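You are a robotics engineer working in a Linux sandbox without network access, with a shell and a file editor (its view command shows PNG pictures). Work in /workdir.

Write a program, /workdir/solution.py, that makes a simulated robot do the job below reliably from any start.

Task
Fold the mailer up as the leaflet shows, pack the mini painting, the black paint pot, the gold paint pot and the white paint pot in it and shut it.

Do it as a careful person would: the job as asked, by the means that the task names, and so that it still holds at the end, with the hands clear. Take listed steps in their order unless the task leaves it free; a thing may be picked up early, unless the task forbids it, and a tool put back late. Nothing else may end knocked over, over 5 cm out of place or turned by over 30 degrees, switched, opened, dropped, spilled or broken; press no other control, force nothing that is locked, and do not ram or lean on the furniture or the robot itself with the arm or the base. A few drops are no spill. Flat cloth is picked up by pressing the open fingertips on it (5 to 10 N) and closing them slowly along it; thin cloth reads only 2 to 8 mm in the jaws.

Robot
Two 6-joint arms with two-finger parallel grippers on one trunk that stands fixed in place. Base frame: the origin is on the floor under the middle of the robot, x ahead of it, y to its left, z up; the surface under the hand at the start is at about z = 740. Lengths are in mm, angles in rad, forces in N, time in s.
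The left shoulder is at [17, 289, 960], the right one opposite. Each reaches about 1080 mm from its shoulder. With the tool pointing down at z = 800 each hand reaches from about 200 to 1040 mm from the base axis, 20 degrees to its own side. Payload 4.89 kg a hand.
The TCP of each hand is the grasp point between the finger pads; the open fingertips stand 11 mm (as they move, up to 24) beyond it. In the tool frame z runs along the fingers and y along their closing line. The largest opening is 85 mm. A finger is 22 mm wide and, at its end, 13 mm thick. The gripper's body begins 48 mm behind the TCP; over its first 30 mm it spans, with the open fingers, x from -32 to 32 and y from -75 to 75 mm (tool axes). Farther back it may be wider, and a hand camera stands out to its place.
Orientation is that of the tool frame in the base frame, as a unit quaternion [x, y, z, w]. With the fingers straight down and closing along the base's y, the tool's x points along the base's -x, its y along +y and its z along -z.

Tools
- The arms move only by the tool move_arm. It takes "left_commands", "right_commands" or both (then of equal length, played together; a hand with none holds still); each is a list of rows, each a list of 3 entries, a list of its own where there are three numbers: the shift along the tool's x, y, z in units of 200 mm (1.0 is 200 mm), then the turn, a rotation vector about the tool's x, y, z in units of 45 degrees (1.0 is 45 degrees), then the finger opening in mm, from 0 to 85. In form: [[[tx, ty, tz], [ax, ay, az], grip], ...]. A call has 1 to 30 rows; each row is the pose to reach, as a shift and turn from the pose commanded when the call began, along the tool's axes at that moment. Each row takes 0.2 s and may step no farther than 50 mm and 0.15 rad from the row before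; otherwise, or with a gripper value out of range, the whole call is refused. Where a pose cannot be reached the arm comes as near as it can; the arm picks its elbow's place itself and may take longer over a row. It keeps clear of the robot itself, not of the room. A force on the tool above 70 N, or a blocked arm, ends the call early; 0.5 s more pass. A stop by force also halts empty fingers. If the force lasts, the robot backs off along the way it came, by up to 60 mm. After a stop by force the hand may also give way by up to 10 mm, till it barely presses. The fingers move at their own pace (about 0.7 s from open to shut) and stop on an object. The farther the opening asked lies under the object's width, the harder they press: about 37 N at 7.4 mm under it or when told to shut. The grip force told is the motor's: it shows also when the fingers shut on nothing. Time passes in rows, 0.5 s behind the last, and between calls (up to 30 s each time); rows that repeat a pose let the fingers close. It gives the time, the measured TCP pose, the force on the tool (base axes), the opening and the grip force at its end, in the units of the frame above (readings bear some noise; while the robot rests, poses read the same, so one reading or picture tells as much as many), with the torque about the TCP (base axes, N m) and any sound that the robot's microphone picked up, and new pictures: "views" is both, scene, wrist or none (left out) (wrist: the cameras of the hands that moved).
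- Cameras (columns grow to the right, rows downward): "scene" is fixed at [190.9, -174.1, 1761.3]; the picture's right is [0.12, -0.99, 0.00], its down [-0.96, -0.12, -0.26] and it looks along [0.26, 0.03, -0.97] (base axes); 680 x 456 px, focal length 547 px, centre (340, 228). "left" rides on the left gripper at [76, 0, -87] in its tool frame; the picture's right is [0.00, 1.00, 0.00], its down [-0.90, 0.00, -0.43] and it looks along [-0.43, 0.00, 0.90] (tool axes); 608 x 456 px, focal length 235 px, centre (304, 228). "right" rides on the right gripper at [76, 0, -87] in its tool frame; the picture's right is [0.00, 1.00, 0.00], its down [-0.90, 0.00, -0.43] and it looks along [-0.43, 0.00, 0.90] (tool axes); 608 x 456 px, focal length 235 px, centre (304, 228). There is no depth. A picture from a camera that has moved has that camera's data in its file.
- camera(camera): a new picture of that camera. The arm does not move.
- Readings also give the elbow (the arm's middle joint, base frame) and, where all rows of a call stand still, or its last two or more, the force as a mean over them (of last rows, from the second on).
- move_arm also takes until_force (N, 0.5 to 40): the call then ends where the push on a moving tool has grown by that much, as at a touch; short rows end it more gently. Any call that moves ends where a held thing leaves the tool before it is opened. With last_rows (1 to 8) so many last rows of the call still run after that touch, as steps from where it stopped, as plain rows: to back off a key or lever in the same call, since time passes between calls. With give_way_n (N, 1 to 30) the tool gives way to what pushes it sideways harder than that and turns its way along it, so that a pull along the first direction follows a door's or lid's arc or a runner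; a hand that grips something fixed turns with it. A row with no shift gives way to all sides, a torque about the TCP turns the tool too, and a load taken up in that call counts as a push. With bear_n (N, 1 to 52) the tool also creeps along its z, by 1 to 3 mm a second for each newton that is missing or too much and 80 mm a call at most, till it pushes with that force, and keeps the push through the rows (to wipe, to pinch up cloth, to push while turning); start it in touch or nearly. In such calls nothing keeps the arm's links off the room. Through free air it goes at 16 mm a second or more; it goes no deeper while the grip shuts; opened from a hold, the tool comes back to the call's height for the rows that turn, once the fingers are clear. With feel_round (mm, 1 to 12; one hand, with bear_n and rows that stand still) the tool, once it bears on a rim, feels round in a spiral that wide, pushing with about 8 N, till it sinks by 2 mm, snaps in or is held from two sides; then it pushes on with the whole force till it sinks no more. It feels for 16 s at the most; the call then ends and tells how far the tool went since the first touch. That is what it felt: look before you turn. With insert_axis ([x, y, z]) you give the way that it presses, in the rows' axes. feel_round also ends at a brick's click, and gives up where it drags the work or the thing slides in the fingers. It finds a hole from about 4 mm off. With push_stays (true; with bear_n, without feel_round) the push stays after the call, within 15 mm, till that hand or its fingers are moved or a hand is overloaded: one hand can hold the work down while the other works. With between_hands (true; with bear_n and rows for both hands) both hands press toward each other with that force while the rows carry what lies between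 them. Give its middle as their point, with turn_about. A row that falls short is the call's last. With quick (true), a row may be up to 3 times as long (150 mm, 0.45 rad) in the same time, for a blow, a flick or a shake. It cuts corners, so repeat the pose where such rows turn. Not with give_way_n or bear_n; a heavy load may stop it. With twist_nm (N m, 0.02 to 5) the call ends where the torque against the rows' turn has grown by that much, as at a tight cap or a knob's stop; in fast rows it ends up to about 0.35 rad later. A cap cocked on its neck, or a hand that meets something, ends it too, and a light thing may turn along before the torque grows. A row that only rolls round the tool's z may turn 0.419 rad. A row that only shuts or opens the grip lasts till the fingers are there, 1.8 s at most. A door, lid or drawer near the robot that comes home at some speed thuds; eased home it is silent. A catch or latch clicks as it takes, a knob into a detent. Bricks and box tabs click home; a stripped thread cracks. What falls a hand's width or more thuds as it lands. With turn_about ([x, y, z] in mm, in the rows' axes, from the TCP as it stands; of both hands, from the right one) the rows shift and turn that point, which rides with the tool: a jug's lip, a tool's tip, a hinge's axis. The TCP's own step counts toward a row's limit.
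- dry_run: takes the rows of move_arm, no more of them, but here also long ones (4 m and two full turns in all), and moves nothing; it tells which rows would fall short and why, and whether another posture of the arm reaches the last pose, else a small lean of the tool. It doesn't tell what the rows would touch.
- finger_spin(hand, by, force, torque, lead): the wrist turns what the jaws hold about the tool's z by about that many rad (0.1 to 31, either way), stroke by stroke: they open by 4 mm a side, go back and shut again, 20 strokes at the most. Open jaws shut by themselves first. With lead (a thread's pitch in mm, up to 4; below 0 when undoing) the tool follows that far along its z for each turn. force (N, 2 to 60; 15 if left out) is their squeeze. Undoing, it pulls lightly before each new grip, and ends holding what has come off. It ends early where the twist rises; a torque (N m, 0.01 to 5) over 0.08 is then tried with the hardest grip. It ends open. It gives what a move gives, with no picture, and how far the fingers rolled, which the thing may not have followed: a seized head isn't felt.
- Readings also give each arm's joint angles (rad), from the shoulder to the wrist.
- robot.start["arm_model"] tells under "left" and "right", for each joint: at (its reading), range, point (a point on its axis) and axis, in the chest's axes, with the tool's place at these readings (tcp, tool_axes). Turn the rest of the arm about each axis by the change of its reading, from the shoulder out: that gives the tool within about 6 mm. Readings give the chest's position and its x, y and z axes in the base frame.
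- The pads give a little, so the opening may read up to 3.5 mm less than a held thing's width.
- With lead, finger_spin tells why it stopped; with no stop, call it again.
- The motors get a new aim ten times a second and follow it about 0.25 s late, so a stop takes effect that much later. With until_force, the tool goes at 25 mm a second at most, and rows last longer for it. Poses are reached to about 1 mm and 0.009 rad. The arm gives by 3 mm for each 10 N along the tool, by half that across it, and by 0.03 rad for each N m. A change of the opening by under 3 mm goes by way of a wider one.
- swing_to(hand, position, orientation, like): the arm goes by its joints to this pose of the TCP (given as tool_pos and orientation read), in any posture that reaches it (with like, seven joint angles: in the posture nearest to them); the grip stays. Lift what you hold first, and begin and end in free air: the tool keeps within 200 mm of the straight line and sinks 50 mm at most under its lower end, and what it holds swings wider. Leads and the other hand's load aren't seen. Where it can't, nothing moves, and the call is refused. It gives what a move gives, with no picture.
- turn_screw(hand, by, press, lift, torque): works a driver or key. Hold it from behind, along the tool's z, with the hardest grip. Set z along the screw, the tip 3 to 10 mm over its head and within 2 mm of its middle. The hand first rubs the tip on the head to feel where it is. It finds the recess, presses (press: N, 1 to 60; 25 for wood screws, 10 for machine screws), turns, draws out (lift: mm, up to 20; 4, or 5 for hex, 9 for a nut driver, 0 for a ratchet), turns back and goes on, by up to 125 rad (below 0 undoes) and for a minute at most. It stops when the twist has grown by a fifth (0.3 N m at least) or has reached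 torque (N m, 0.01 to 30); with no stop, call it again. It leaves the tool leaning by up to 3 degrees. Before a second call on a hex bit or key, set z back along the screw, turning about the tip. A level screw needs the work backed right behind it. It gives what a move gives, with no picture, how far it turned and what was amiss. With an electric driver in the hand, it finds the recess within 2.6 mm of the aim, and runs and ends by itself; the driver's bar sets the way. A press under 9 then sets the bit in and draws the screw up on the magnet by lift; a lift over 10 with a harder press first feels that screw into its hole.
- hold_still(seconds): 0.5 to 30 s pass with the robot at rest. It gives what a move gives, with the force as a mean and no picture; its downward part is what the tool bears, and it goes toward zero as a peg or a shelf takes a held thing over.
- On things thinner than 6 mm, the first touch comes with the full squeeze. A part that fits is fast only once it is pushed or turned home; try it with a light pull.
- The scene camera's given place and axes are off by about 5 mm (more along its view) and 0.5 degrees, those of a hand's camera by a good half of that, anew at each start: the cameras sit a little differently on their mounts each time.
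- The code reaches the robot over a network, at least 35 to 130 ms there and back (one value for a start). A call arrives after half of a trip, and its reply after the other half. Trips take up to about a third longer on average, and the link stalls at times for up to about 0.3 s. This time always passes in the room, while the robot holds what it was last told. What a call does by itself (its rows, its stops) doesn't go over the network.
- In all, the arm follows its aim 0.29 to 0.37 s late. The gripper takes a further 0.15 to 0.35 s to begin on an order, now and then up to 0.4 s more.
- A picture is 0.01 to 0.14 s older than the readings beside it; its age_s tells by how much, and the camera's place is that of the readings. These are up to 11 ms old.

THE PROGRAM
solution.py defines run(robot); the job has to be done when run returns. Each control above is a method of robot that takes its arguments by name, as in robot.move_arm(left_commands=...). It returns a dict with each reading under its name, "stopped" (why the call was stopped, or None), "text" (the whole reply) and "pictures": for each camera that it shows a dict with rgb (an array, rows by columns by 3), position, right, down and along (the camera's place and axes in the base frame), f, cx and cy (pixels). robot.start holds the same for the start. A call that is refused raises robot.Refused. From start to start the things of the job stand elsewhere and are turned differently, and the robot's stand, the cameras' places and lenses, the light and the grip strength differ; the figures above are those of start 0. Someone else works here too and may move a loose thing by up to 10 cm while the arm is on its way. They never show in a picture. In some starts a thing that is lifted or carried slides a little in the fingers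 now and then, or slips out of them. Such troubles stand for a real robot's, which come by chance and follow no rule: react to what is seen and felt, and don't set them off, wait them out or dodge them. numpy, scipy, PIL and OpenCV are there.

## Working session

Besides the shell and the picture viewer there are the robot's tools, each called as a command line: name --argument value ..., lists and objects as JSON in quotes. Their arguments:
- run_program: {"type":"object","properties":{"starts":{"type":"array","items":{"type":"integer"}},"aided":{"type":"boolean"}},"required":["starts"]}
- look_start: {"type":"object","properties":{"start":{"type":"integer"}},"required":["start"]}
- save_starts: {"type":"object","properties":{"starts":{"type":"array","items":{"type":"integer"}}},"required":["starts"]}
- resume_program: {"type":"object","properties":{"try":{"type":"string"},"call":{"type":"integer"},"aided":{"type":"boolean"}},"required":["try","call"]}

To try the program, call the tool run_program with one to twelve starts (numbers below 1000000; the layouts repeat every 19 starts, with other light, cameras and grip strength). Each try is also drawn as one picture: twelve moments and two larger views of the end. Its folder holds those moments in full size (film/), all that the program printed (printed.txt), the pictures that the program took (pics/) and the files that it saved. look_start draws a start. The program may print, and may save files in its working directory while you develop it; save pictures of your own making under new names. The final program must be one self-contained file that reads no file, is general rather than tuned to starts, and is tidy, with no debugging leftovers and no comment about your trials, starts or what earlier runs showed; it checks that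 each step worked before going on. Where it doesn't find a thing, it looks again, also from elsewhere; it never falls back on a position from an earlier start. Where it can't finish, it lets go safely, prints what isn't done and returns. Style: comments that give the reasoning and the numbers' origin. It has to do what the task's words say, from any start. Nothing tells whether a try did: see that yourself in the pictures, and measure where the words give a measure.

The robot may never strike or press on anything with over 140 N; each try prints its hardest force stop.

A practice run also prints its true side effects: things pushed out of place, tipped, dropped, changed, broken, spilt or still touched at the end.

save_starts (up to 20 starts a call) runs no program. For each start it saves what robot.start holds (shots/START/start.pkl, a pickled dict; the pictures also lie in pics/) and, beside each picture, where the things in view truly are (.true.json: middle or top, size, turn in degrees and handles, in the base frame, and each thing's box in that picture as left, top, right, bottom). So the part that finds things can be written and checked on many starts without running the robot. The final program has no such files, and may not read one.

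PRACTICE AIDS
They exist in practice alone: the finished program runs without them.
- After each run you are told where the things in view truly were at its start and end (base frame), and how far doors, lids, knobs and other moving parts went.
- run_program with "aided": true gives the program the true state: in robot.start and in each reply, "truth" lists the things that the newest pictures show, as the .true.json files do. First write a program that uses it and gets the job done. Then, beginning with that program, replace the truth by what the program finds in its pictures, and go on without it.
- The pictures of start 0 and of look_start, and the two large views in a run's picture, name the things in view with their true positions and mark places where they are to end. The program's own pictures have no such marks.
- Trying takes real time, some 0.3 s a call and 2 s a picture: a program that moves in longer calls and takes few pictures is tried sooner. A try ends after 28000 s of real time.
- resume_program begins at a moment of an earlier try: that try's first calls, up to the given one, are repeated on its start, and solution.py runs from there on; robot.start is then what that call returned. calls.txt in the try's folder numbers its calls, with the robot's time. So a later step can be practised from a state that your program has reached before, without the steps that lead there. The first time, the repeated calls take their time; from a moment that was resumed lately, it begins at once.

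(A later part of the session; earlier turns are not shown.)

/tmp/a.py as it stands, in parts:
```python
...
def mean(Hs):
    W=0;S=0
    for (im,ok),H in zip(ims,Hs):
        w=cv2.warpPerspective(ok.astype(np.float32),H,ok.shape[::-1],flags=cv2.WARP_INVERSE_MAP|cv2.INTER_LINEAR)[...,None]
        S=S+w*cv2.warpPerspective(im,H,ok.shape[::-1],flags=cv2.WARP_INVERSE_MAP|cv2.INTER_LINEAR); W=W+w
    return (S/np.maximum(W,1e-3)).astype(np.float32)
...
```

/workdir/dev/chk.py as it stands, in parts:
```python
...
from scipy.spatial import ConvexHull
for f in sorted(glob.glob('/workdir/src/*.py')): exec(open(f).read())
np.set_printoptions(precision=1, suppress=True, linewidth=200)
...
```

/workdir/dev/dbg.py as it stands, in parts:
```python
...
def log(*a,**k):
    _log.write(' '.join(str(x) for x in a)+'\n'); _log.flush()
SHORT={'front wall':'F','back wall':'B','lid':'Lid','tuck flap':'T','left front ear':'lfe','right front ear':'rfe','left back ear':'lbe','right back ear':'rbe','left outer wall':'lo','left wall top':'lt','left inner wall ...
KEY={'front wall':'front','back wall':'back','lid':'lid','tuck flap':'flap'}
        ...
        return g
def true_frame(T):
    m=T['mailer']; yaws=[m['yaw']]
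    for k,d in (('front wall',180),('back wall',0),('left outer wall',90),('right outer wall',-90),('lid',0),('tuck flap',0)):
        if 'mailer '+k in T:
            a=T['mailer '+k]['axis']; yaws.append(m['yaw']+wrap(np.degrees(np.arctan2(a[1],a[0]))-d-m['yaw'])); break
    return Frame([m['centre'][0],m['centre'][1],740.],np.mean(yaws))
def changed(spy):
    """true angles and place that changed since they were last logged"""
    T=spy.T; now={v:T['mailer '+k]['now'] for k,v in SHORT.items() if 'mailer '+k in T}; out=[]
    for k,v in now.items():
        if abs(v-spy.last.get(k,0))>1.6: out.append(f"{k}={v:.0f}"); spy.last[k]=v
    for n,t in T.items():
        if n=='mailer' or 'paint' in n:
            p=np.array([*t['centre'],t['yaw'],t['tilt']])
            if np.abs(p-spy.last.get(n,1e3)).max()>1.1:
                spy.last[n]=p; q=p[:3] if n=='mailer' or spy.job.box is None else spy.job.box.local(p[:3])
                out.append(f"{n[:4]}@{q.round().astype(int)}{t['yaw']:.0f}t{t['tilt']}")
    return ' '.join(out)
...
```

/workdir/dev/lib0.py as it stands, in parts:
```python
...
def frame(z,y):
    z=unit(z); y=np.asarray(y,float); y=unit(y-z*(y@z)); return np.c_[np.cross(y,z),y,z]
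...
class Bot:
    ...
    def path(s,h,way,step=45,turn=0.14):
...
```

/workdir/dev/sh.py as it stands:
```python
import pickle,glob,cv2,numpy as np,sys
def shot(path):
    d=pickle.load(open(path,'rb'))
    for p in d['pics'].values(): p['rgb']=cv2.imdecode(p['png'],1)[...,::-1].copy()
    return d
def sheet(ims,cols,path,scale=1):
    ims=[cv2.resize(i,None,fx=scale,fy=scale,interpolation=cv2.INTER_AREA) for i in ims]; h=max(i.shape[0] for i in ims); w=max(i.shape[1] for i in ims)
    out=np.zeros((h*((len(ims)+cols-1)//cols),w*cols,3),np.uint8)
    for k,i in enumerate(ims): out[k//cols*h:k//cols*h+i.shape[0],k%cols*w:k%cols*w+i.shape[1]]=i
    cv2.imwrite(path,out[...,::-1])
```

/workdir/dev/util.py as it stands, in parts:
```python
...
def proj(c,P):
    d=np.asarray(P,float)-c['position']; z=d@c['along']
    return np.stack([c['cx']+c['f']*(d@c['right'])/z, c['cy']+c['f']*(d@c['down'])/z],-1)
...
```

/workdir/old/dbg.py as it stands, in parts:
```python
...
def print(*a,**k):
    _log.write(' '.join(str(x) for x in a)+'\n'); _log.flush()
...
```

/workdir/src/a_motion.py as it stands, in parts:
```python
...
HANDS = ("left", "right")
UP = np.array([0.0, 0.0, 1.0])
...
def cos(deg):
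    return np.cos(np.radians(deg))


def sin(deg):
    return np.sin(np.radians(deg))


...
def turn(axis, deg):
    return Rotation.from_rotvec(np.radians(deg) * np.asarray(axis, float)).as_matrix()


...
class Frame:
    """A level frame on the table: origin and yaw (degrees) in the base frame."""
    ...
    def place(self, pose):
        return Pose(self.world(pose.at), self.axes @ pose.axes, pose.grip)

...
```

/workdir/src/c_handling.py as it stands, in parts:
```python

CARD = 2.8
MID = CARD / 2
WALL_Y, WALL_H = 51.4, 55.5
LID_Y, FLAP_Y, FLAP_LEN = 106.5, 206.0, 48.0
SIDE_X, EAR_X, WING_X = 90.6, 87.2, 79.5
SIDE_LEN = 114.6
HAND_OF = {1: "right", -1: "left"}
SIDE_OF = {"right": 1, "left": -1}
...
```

View /workdir/tmp/a.png

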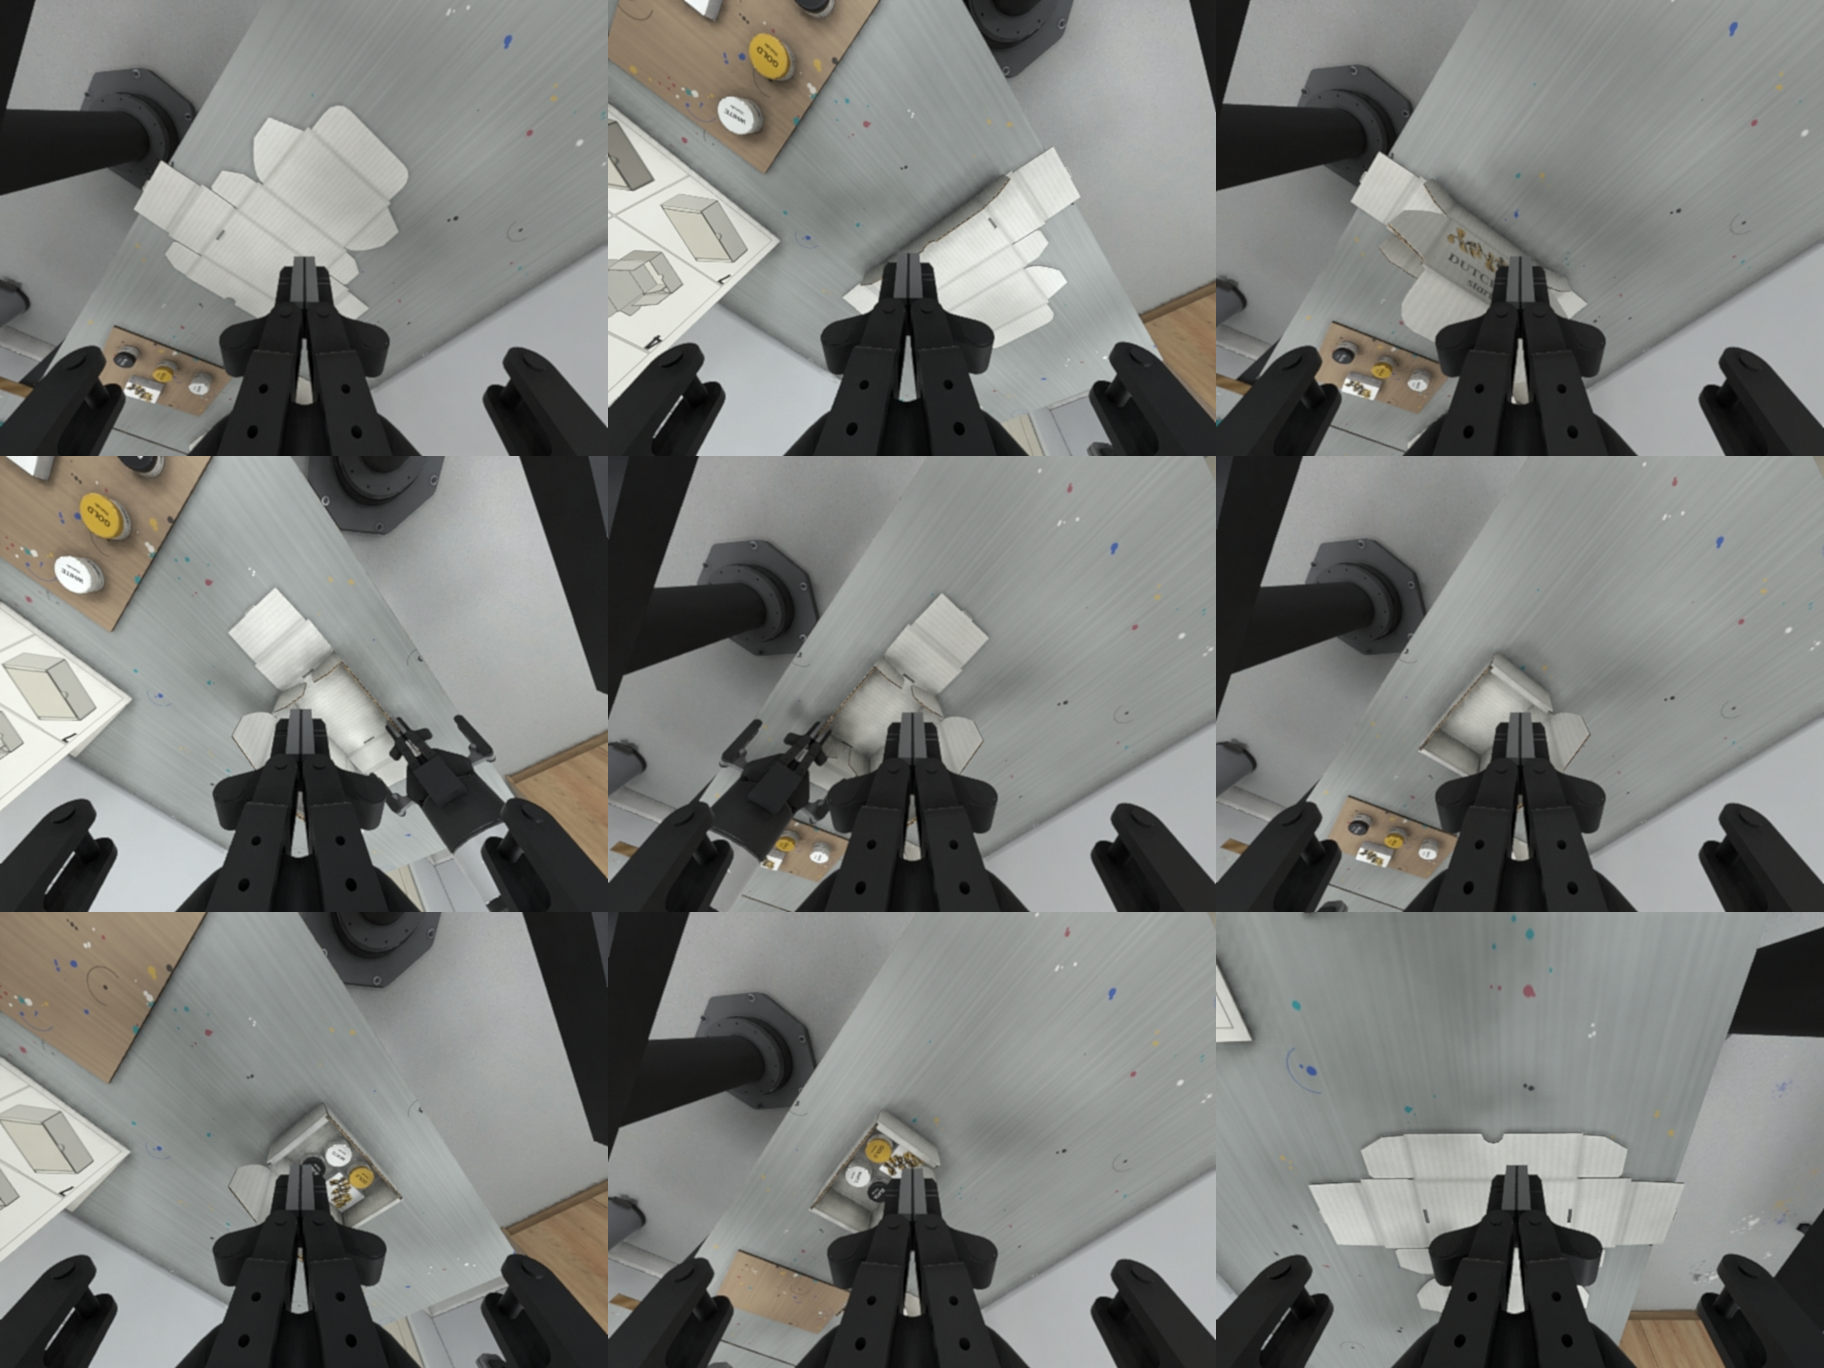

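```bash
cd /workdir && cat > src/b_vision.py <<'E'


TABLE = 740.0
CARD = 2.8
MID = CARD / 2
WALL_Y, LID_Y, FLAP_Y = 51.4, 106.5, 206.0
WING_X, EAR_X, SIDE_X, TOP_X, INNER_X = 79.5, 87.2, 90.6, 145.8, 152.6


def cut_out():
    """The flat mailer's panels: name -> (parent, a point of the crease, the crease's axis, outline)."""
    def whole(half):
        return half + [(-x, y) for x, y in half[::-1]]
    notch = [(10.5 * sin(a), 10.5 * cos(a) - 106.3) for a in (15, 45, 70, 90)]
    corner = [(53 + 22 * cos(a), 233.3 + 22 * sin(a)) for a in (0, 30, 60, 90)]
    panels = {"floor": (None, None, None, whole([(SIDE_X, -WALL_Y), (SIDE_X, WALL_Y)])),
              "front": ("floor", (0, -WALL_Y), (-1, 0), whole(notch + [(EAR_X, -106.3), (EAR_X, -WALL_Y)])),
              "back": ("floor", (0, WALL_Y), (1, 0), whole([(EAR_X, WALL_Y), (EAR_X, LID_Y)])),
              "lid": ("back", (0, LID_Y), (1, 0), whole([(WING_X, LID_Y), (WING_X, FLAP_Y)])),
              "flap": ("lid", (0, FLAP_Y), (1, 0), whole([(75, FLAP_Y)] + corner))}
    ear = [(EAR_X, 54.7), (132, 54.7), (135, 58), (135, 88.8), (110, 103), (EAR_X, 104.5)]
    halves = {"front ear": ("front", EAR_X, [(x, -y) for x, y in ear[::-1]]),
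              "back ear": ("back", EAR_X, ear),
              "outer": ("floor", SIDE_X, [(SIDE_X, -52.7), (TOP_X, -52.7), (TOP_X, 52.7), (SIDE_X, 52.7)]),
              "top": ("outer", TOP_X, [(TOP_X, -49), (INNER_X, -49), (INNER_X, 49), (TOP_X, 49)]),
              "inner": ("top", INNER_X, [(INNER_X, -49), (205.5, -45.7), (205.5, -9), (208.5, -8), (208.5, 8),
                                         (205.5, 9), (205.5, 45.7), (INNER_X, 49)]),
              "wing": ("lid", WING_X, [(WING_X, 110), (90, 112), (100, 118.5), (110, 129), (118, 140),
                                       (125.5, 152), (125.5, 184), (WING_X, 200)])}
    for side in (1, -1):
        for name, (parent, crease, outline) in halves.items():
            panels[name, side] = (parent if parent in panels else (parent, side), (side * crease, 0), (0, -side),
                                  [(side * x, y) for x, y in outline[::side]])
    return panels


class Model:
    """The mailer as hinged panels, with points every 5 mm along the panels' edges."""
    CORNER = np.array([-215.0, -115.0])

    def __init__(self):
        self.panels = cut_out()
        self.names = list(self.panels)
        self.parent = np.array([self.names.index(panel[0] or "floor") for panel in self.panels.values()])
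        self.chart = np.full((380, 430), -1, np.int32)
        rows = []
        for index, (*_, outline) in enumerate(self.panels.values()):
            outline = np.array(outline, float)
            cv2.fillPoly(self.chart, [np.rint(outline - self.CORNER).astype(np.int32)], index)
            for first, second in zip(outline, np.roll(outline, -1, 0)):
                length = np.linalg.norm(second - first)
                count = max(1, round(length / 5))
                rows += [[index, *(first + (second - first) * (k + 0.5) / count), *((second - first) / length)]
                         for k in range(count)]
        rows = np.array(rows)
        owner, outward = rows[:, 0].astype(int), rows[:, [4, 3]] * [1, -1]
        beyond = self.panel_at(rows[:, 1:3] + 2 * outward)
        hinged = (beyond >= 0) & ((self.parent[beyond] == owner) | (self.parent[owner] == beyond))
        # A crease shows only as the rim of a face that looks up: the side walls' tops and the shut lid.
        rim = hinged & np.isin(owner, [self.names.index(name) for name in ("lid", ("top", 1), ("top", -1))])
        keep = ~hinged | rim
        self.owner, self.rim = owner[keep], rim[keep]
        self.flat = np.c_[rows[:, 1:3] + RIM * outward * rim[:, None], np.zeros(len(rows))][keep]
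        self.outward = np.c_[outward, np.zeros(len(rows))][keep]

    def panel_at(self, points):
        column, row = np.rint(np.nan_to_num(points - self.CORNER).clip(0, [429, 379])).astype(int).T
        return self.chart[row, column]

    def family(self, name):
        """Which of the edge points move with this crease."""
        members = {self.names.index(name)}
        for index, parent in enumerate(self.parent):
            if index and parent in members:
                members.add(index)
        return np.isin(self.owner, list(members))

    def shape(self, state):
        """Each panel's turn and shift from the flat chart to the base frame. State: x, y, yaw and the creases."""
        turns, shifts = [turn(UP, state[2])], [np.array([state[0], state[1], TABLE + MID])]
        for angle, parent, (_, point, axis, _) in zip(state[3:], self.parent[1:], list(self.panels.values())[1:]):
            fold, point = turn([*axis, 0], angle), np.array([*point, 0.0])
            turns.append(turns[parent] @ fold)
            shifts.append(shifts[parent] + turns[parent] @ (point - fold @ point))
        return np.array(turns), np.array(shifts)

    def points(self, shape, faces):
        """The edge points on the inner (1) or outer (-1) face."""
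        turns, shifts = shape
        return np.einsum("nij,nj->ni", turns[self.owner], self.flat + np.outer(faces, UP) * MID) + shifts[self.owner]

    def seen_from(self, state, eye):
        """For each edge point: its face toward the eye, its place, its edge's outward normal, and whether it shows."""
        turns, shifts = shape = self.shape(state)
        own = turns[self.owner]
        faces = np.sign(np.einsum("ni,ni->n", own[:, :, 2], eye - shifts[self.owner]))
        points = self.points(shape, faces)
        outward = np.einsum("nij,nj->ni", own, self.outward)
        normal = np.cross(points - eye, np.cross(own[:, :, 2], outward))
        normal *= (np.sign(np.einsum("ni,ni->n", normal, outward)) / np.linalg.norm(normal, axis=1))[:, None]
        shows = ~self.rim | (own[:, 2, 2] < -0.9)
        for index, (panel_turn, shift) in enumerate(zip(turns, shifts)):
            start, end = (eye - shift) @ panel_turn, (points - shift) @ panel_turn
            crosses = (start[2] * end[:, 2] < 0) & (self.owner != index)
            share = start[2] / np.where(crosses, start[2] - end[:, 2], 1.0)
            shows &= ~(crosses & (self.panel_at((start + share[:, None] * (end - start))[:, :2]) == index))
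        return faces, points, normal, shows


RIM = 0.7
MODEL = Model()
CREASES = MODEL.names[1:]


class View:
    """A picture with its camera's place. `mount` corrects that place: a shift (mm) and a turn (degrees)."""

    def __init__(self, camera, picture, mount):
        self.camera, self.picture, self.rgb = camera, picture, np.asarray(picture["rgb"], np.float32)
        self.remount(mount)
        grey = cv2.GaussianBlur(self.rgb.mean(axis=2), (0, 0), 0.7)
        # Steps are taken in the logarithm, which light and exposure do not change.
        self.level = np.log(grey + 10)
        self.white = np.percentile(grey, 85)
        dark = cv2.erode((grey < 0.36 * self.white).astype(np.uint8), np.ones((5, 5)))
        self.free = 1 - cv2.dilate(dark, np.ones((15, 15))).astype(np.float32)

    def remount(self, mount):
        axes = np.array([self.picture[key] for key in ("right", "down", "along")], float)
        self.eye = np.array(self.picture["position"], float) + mount[:3] @ axes
        self.axes = Rotation.from_rotvec(np.radians(mount[3:])).as_matrix() @ axes

    def pixels(self, points):
        ray = (points - self.eye) @ self.axes.T
        centre = np.array([self.picture["cx"], self.picture["cy"]]) - 0.5
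        return centre + self.picture["f"] * ray[..., :2] / np.maximum(ray[..., 2:], 1e-3)

    @staticmethod
    def sample(image, pixels):
        pixels = np.clip(pixels, -99, 9999).astype(np.float32)
        return cv2.remap(image, pixels[..., 0], pixels[..., 1], cv2.INTER_LINEAR)

    def usable(self, pixels):
        """Which pixels are in the picture and not on a gripper, which is black."""
        inside = np.all((pixels > 5) & (pixels < np.array(self.level.shape[::-1]) - 6), axis=-1)
        return inside & (self.sample(self.free, pixels[None])[0] > 0.5)

    def steps(self, pixels, normals, reach):
        """Where along each normal (px) the picture turns darker, and how clearly (0 to 1)."""
        offsets = np.arange(-reach - 1, reach + 1.01, 0.5)
        middle, along = pixels[:, None] + offsets[:, None] * normals[:, None], normals[:, None, ::-1] * [1, -1]
        profile = np.mean([self.sample(self.level, middle + k * along) for k in (-1.2, 0, 1.2)], axis=0)
        drop, offsets = profile[:, :-2] - profile[:, 2:], offsets[1:-1]
        before, peak, after = drop[:, :-2], drop[:, 1:-1], drop[:, 2:]
        clarity = np.clip((peak - 0.012) / 0.03, 0, 1) * (peak >= before) * (peak > after)
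        merit = (clarity + clarity * np.minimum(peak, 0.15) * 5) * np.exp(-0.5 * (offsets[1:-1] / reach) ** 2)
        best = np.arange(len(pixels)), merit.argmax(axis=1)
        bend = np.maximum(2 * peak[best] - before[best] - after[best], 1e-6)
        return offsets[1:-1][best[1]] + np.clip(0.25 * (after[best] - before[best]) / bend, -0.3, 0.3), clarity[best]

    def edges(self, state, reach):
        """The model's edge points that show, with their faces, normals, pixels, and the steps found near them."""
        faces, points, normals, shows = MODEL.seen_from(state, self.eye)
        pixels = self.pixels(points)
        normals = (normals @ self.axes.T)[:, :2]
        normals /= np.linalg.norm(normals, axis=1, keepdims=True) + 1e-9
        offsets, clarity = self.steps(pixels, normals, reach)
        return shows & self.usable(pixels), faces, normals, pixels, offsets, clarity

    def plan(self, image, middle, half, height, step):
        """The picture as seen from above on the level plane at `height`: rows along x, columns along y."""
        axis = np.arange(-half, half + step / 2, step)
        grid = np.stack(np.meshgrid(middle[0] + axis, middle[1] + axis, [height], indexing="ij"), -1)[:, :, 0]
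        return self.sample(image, self.pixels(grid))


def agreement(views, state, which=True, reach=1.5):
    """How many of the model's edge points show, and how many of them lie on a step in the pictures."""
    shown = found = 0.0
    for view in views:
        shows, *_, clarity = view.edges(state, reach)
        shown, found = shown + np.sum(shows & which), found + clarity[shows & which].sum()
    return shown, found


def refine(views, state, slack, reaches=(7, 5, 3, 2, 2), mounts=None):
    """Draws the model onto the steps (Gauss-Newton). `slack` is how far each figure may stray from its first value.

    With `mounts`, the cameras' corrections are fitted too, and changed in place.
    """
    cameras, size = list(mounts or ()), len(state)
    first = np.r_[state, np.zeros(6 * len(cameras))]
    slack = np.r_[slack, np.tile([3, 3, 3, 0.3, 0.3, 0.3], len(cameras))]
    values = np.concatenate([state] + [mounts[camera] for camera in cameras])

    def apply(values):
        for k, camera in enumerate(cameras):
            mounts[camera] = values[size + 6 * k:size + 6 * k + 6]
        for view in views if cameras else ():
            view.remount(mounts[view.camera])
        return MODEL.shape(values[:size])
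    for reach in reaches:
        apply(values)
        found = [view.edges(values[:size], reach) for view in views]
        errors = np.concatenate([offsets[shows] for shows, *_, offsets, _ in found])
        weights = np.concatenate([clarity[shows] for shows, *_, clarity in found]) / (1 + (3 * errors / reach) ** 2)
        slopes = []
        for change in np.eye(len(values)) * 0.05:
            shape = apply(values + change)
            slopes.append(np.concatenate([
                np.sum((view.pixels(MODEL.points(shape, faces)) - pixels) * normals, axis=1)[shows] / 0.05
                for view, (shows, faces, normals, pixels, *_) in zip(views, found)]))
        slopes = np.array(slopes)
        values = values + np.linalg.solve(slopes * weights @ slopes.T + np.diag(slack ** -2.0),
                                          slopes @ (weights * errors) + (first - values) / slack ** 2)
    apply(values)
    return values[:size]


def scan(views, state, crease):
    """The state with the crease at the angle that the pictures support best."""
    index, moving = 3 + CREASES.index(crease), MODEL.family(crease)

    def merit(angle):
        shown, found = agreement(views, np.r_[state[:index], angle, state[index + 1:]], moving)
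        return found - 0.4 * shown
    return np.r_[state[:index], max(np.arange(-12.0, 112, 2), key=merit), state[index + 1:]]


def search(views, state, far, spin, count=4):
    """The likeliest places of the mailer within `far` mm and `spin` degrees, from views of the table's plane."""
    step, half = 2.0, far + 330.0
    shifts = np.arange(-far, far + 1, 5.0)
    yaws = state[2] + np.arange(-spin, spin + 1, 3.0)
    merit = np.zeros((len(yaws), len(shifts), len(shifts)), np.float32)
    for view in views:
        level = cv2.GaussianBlur(view.plan(view.level, state, half, TABLE, step), (0, 0), 0.7)
        known = cv2.erode(view.plan(view.free, state, half, TABLE, step), np.ones((5, 5))) > 0.9
        along_x, along_y = np.gradient(level)
        maps = []
        for way in range(0, 360, 30):
            drop, across = -along_x * cos(way) - along_y * sin(way), along_x * sin(way) - along_y * cos(way)
            clarity = np.clip((drop - 1.5 * np.abs(across) - 0.01) / 0.02, 0, 1) * known
            maps.append(np.where(known, cv2.blur(cv2.dilate(clarity, np.ones((4, 4))), (3, 3)) - 0.35, 0))
        for k, yaw in enumerate(yaws):
            _, points, normals, shows = MODEL.seen_from(np.r_[state[:2], yaw, state[3:]], view.eye)
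            chosen = np.flatnonzero(shows & (points[:, 2] < TABLE + 65))[::2]
            for point, normal in zip(points[chosen], normals[chosen]):
                scale = (view.eye[2] - TABLE) / (view.eye[2] - point[2])
                spots = (view.eye + scale * (point - view.eye))[:2, None] - state[:2, None] + scale * shifts
                rows, columns = np.rint((spots + half) / step).astype(int).clip(0, len(level) - 1)
                merit[k] += maps[round(np.degrees(np.arctan2(normal[1], normal[0])) / 30) % 12][rows][:, columns]
    places = []
    for _ in range(count):
        k, row, column = np.unravel_index(merit.argmax(), merit.shape)
        places.append(np.r_[state[0] + shifts[row], state[1] + shifts[column], yaws[k], state[3:]])
        merit[max(k - 2, 0):k + 3, max(row - 2, 0):row + 3, max(column - 2, 0):column + 3] = -np.inf
    return places
E
python3 - <<'E'
import re
s=open('/workdir/src/c_handling.py').read()
s=s.replace('''CARD = 2.8
MID = CARD / 2
WALL_Y, WALL_H = 51.4, 55.5
LID_Y, FLAP_Y, FLAP_LEN = 106.5, 206.0, 48.0
SIDE_X, EAR_X, WING_X = 90.6, 87.2, 79.5
SIDE_LEN = 114.6
''','''WALL_H, FLAP_LEN, SIDE_LEN = 55.5, 48.0, 114.6
''')
open('/workdir/src/c_handling.py','w').write(s)
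E
cat > dev/vt.py <<'E'
"""offline vision tests"""
import sys,time; sys.path.insert(0,'/workdir/dev')
from sh import *
for f in sorted(glob.glob('/workdir/src/*.py')): exec(compile(open(f).read(),f,'exec'))
np.set_printoptions(precision=1, suppress=True, linewidth=200)
_d=open('/workdir/dev/dbg.py').read(); exec(_d[_d.index('SHORT='):_d.index('START=')]); exec(_d[_d.index('def true_frame'):_d.index('def changed')])
NAME={v:SHORT[k] for k,v in KEY.items()}
def views_of(d,mounts,cams=('left','right')): return [View(c,d['pics'][c],mounts.get(c,np.zeros(6))) for c in cams if c in d['pics']]
def true_state(d):
    T=d['truth']; X=true_frame(T) if 'mailer' in T else Frame(*d['box']); f=dict(d['folds'])
    for k,v in KEY.items():
        if 'mailer '+k in T: f[v]=T['mailer '+k]['now']
    return np.r_[X.origin[:2],X.yaw,[f.get(c,0) for c in CREASES]]
def believed(d): return np.r_[d['box'][0][:2],d['box'][1],[d['folds'].get(c,0) for c in CREASES]]
def draw(view,state,zoom=3,pad=15,size=None):
    shows,faces,normals,px,off,cl=view.edges(state,1.5)
    p=px[shows] if shows.any() else np.array([[300,200]]); lo=np.maximum(p.min(0)-pad,0).astype(int); hi=np.minimum(p.max(0)+pad,view.level.shape[::-1]).astype(int)
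    if size: zoom=size/max(hi-lo)
    im=cv2.resize(view.rgb[lo[1]:hi[1],lo[0]:hi[0]].astype(np.uint8),None,fx=zoom,fy=zoom,interpolation=cv2.INTER_CUBIC)
    for q,c in zip(px[shows],cl[shows]): cv2.circle(im,tuple(np.rint(((q-lo+0.5)*zoom-0.5)*16).astype(int)),20,(0,255,0) if c>0.5 else (255,0,0),-1,cv2.LINE_AA,4)
    return im
def diff(s,t,lim=4):
    e=s-t; return f"d{e[:3]} "+' '.join(f"{NAME[c]}:{s[3+i]:.0f}/{t[3+i]:.0f}" for i,c in enumerate(CREASES) if abs(e[3+i])>lim)
E
cat > /tmp/t.py <<'E'
exec(open('/workdir/dev/vt.py').read())
print(len(MODEL.owner))
R='/workdir/runs/040_start53/shot%03d.pkl'
mounts={h:np.zeros(6) for h in HANDS}
V=sum([views_of(shot(R%n),mounts) for n in (7,8,9)],[]); t=true_state(shot(R%7))
sl=np.r_[50,50,20,np.full(16,0.3)]
t0=time.time(); s=refine(V,t,sl,mounts=mounts,reaches=(7,5,4,3,2,2,2)); print(time.time()-t0,diff(s,t)); np.set_printoptions(precision=2); print(mounts,[np.round(agreement([v],s)) for v in V])
for v in V:
    sh,*_,off,cl=v.edges(s,2); m=sh&(cl>.5); print(off[m].mean().round(2),off[m].std().round(2),end='; ')
print()
ims=[]
for n in list(range(2,29))+list(range(45,51)):
    d=shot(R%n); V=views_of(d,mounts); t=true_state(d); t0=time.time()
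    s=refine(V,t+np.r_[3,-3,1,np.zeros(16)],np.r_[50,50,20,np.where(np.abs(t[3:])>5,4,1.5)]); a=agreement(V,s)
    print(n,d['tag'][-14:],diff(s,t),f"{a[0]:.0f} {a[1]/a[0]:.2f} {time.time()-t0:.1f}s")
    if n in (7,11,15,18,22,26,45,49,50): ims.append(draw(V[n in (11,18,45)],s,size=560))
sheet(ims,3,'/workdir/tmp/a.png')
E
python3 /tmp/t.py
```

```text
576
0.9512851238250732 d[-0.6  0.9  0.4] 
{'left': array([-0.23, -3.  ,  0.61, -0.01, -0.05,  0.29]), 'right': array([ 1.07, -0.65,  2.17,  0.07, -0.26,  0.12])} [array([299., 299.]), array([290., 288.]), array([342., 342.]), array([212., 212.]), array([289., 289.]), array([282., 280.])]
-0.05 0.34; -0.12 0.37; -0.12 0.38; -0.1 0.29; 0.01 0.33; -0.24 0.36; 
2 rrive:281<drag d[-1.19  0.88  0.1 ]  526 1.00 0.2s
3 ok:275<lay_out d[-0.87  0.78 -0.02]  581 0.99 0.2s
4 rrive:281<drag d[-1.36  0.33 -0.  ]  572 1.00 0.2s
5 ok:275<lay_out d[-0.75  0.94  0.26]  582 1.00 0.2s
6 rrive:281<drag d[-1.29  0.46  0.27]  571 1.00 0.2s
7 ok:275<lay_out d[-0.61  0.85  0.38]  589 1.00 0.1s
8 :399<fold_tray d[-0.35  0.96  0.38]  554 1.00 0.2s
9 :399<fold_tray d[-0.65  1.02  0.34]  571 1.00 0.2s
10 81<raise_front d[-0.37  0.5   0.37]  509 0.97 0.2s
11 75<raise_front d[-0.89  1.09 -0.03] rfe:-2/-7 563 0.88 0.2s
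12 281<raise_flap d[-0.01  1.3  -0.01]  393 0.96 0.2s
13 275<raise_flap d[-0.51  1.12 -0.03] rfe:-1/-7 564 0.88 0.2s
14 281<raise_back d[-0.03  1.33 -0.06]  554 0.92 0.2s
15 275<raise_back d[-0.17  1.73  0.06]  428 0.68 0.2s
16 281<take_front d[0.2  2.42 0.57]  394 0.61 0.2s
17 :275<fold_tray d[-0.48  1.15  0.21] rfe:0/-7 382 0.77 0.2s
18 :275<tuck_ears d[-0.24  0.78  0.32]  335 0.68 0.2s
19 281<take_front d[-0.11  1.24  0.31]  352 0.68 0.2s
20 :275<fold_tray d[0.58 0.38 0.66]  352 0.74 0.2s
21 :275<tuck_ears d[1.67 0.62 1.15]  362 0.57 0.2s
22 :275<lift_side d[1.83 0.74 0.75] rfe:91/96 345 0.53 0.2s
23 :275<fold_tray d[-0.22  1.56 -0.02]  331 0.68 0.2s
24 :275<lift_side d[-0.18  0.97 -0.01]  361 0.64 0.2s
25 :281<seat_tabs d[ 1.15 -0.62 -0.04] lbe:95/90 lt:86/80 479 0.38 0.2s
26 :275<seat_tabs d[-0.68  0.92  0.4 ] lfe:85/89 lbe:84/90 lt:86/81 499 0.82 0.2s
27 e:281<pack_all d[-0.76  1.32  0.37] rbe:85/90 lt:85/81 li:102/98 505 0.71 0.2s
28 ck_all:664<run d[-0.77  1.39  0.2 ] rt:94/87 lt:87/81 386 0.71 0.2s
45 k:275<pack_all d[-0.79  1.66 -0.19]  470 0.80 0.2s
46 :281<fold_wing d[-0.53  1.84 -0.04] lt:87/82 431 0.57 0.2s
47 :275<fold_wing d[-0.24  1.11 -0.  ] B:89/83 rt:91/87 469 0.77 0.2s
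48 :281<fold_wing d[-0.66  2.62 -0.  ]  431 0.42 0.2s
49 :275<fold_wing d[-0.01  1.13  0.05]  418 0.76 0.3s
50 rrive:281<shut d[ 0.09  0.48 -0.03] rt:92/87 lw:79/88 459 0.66 0.3s
```

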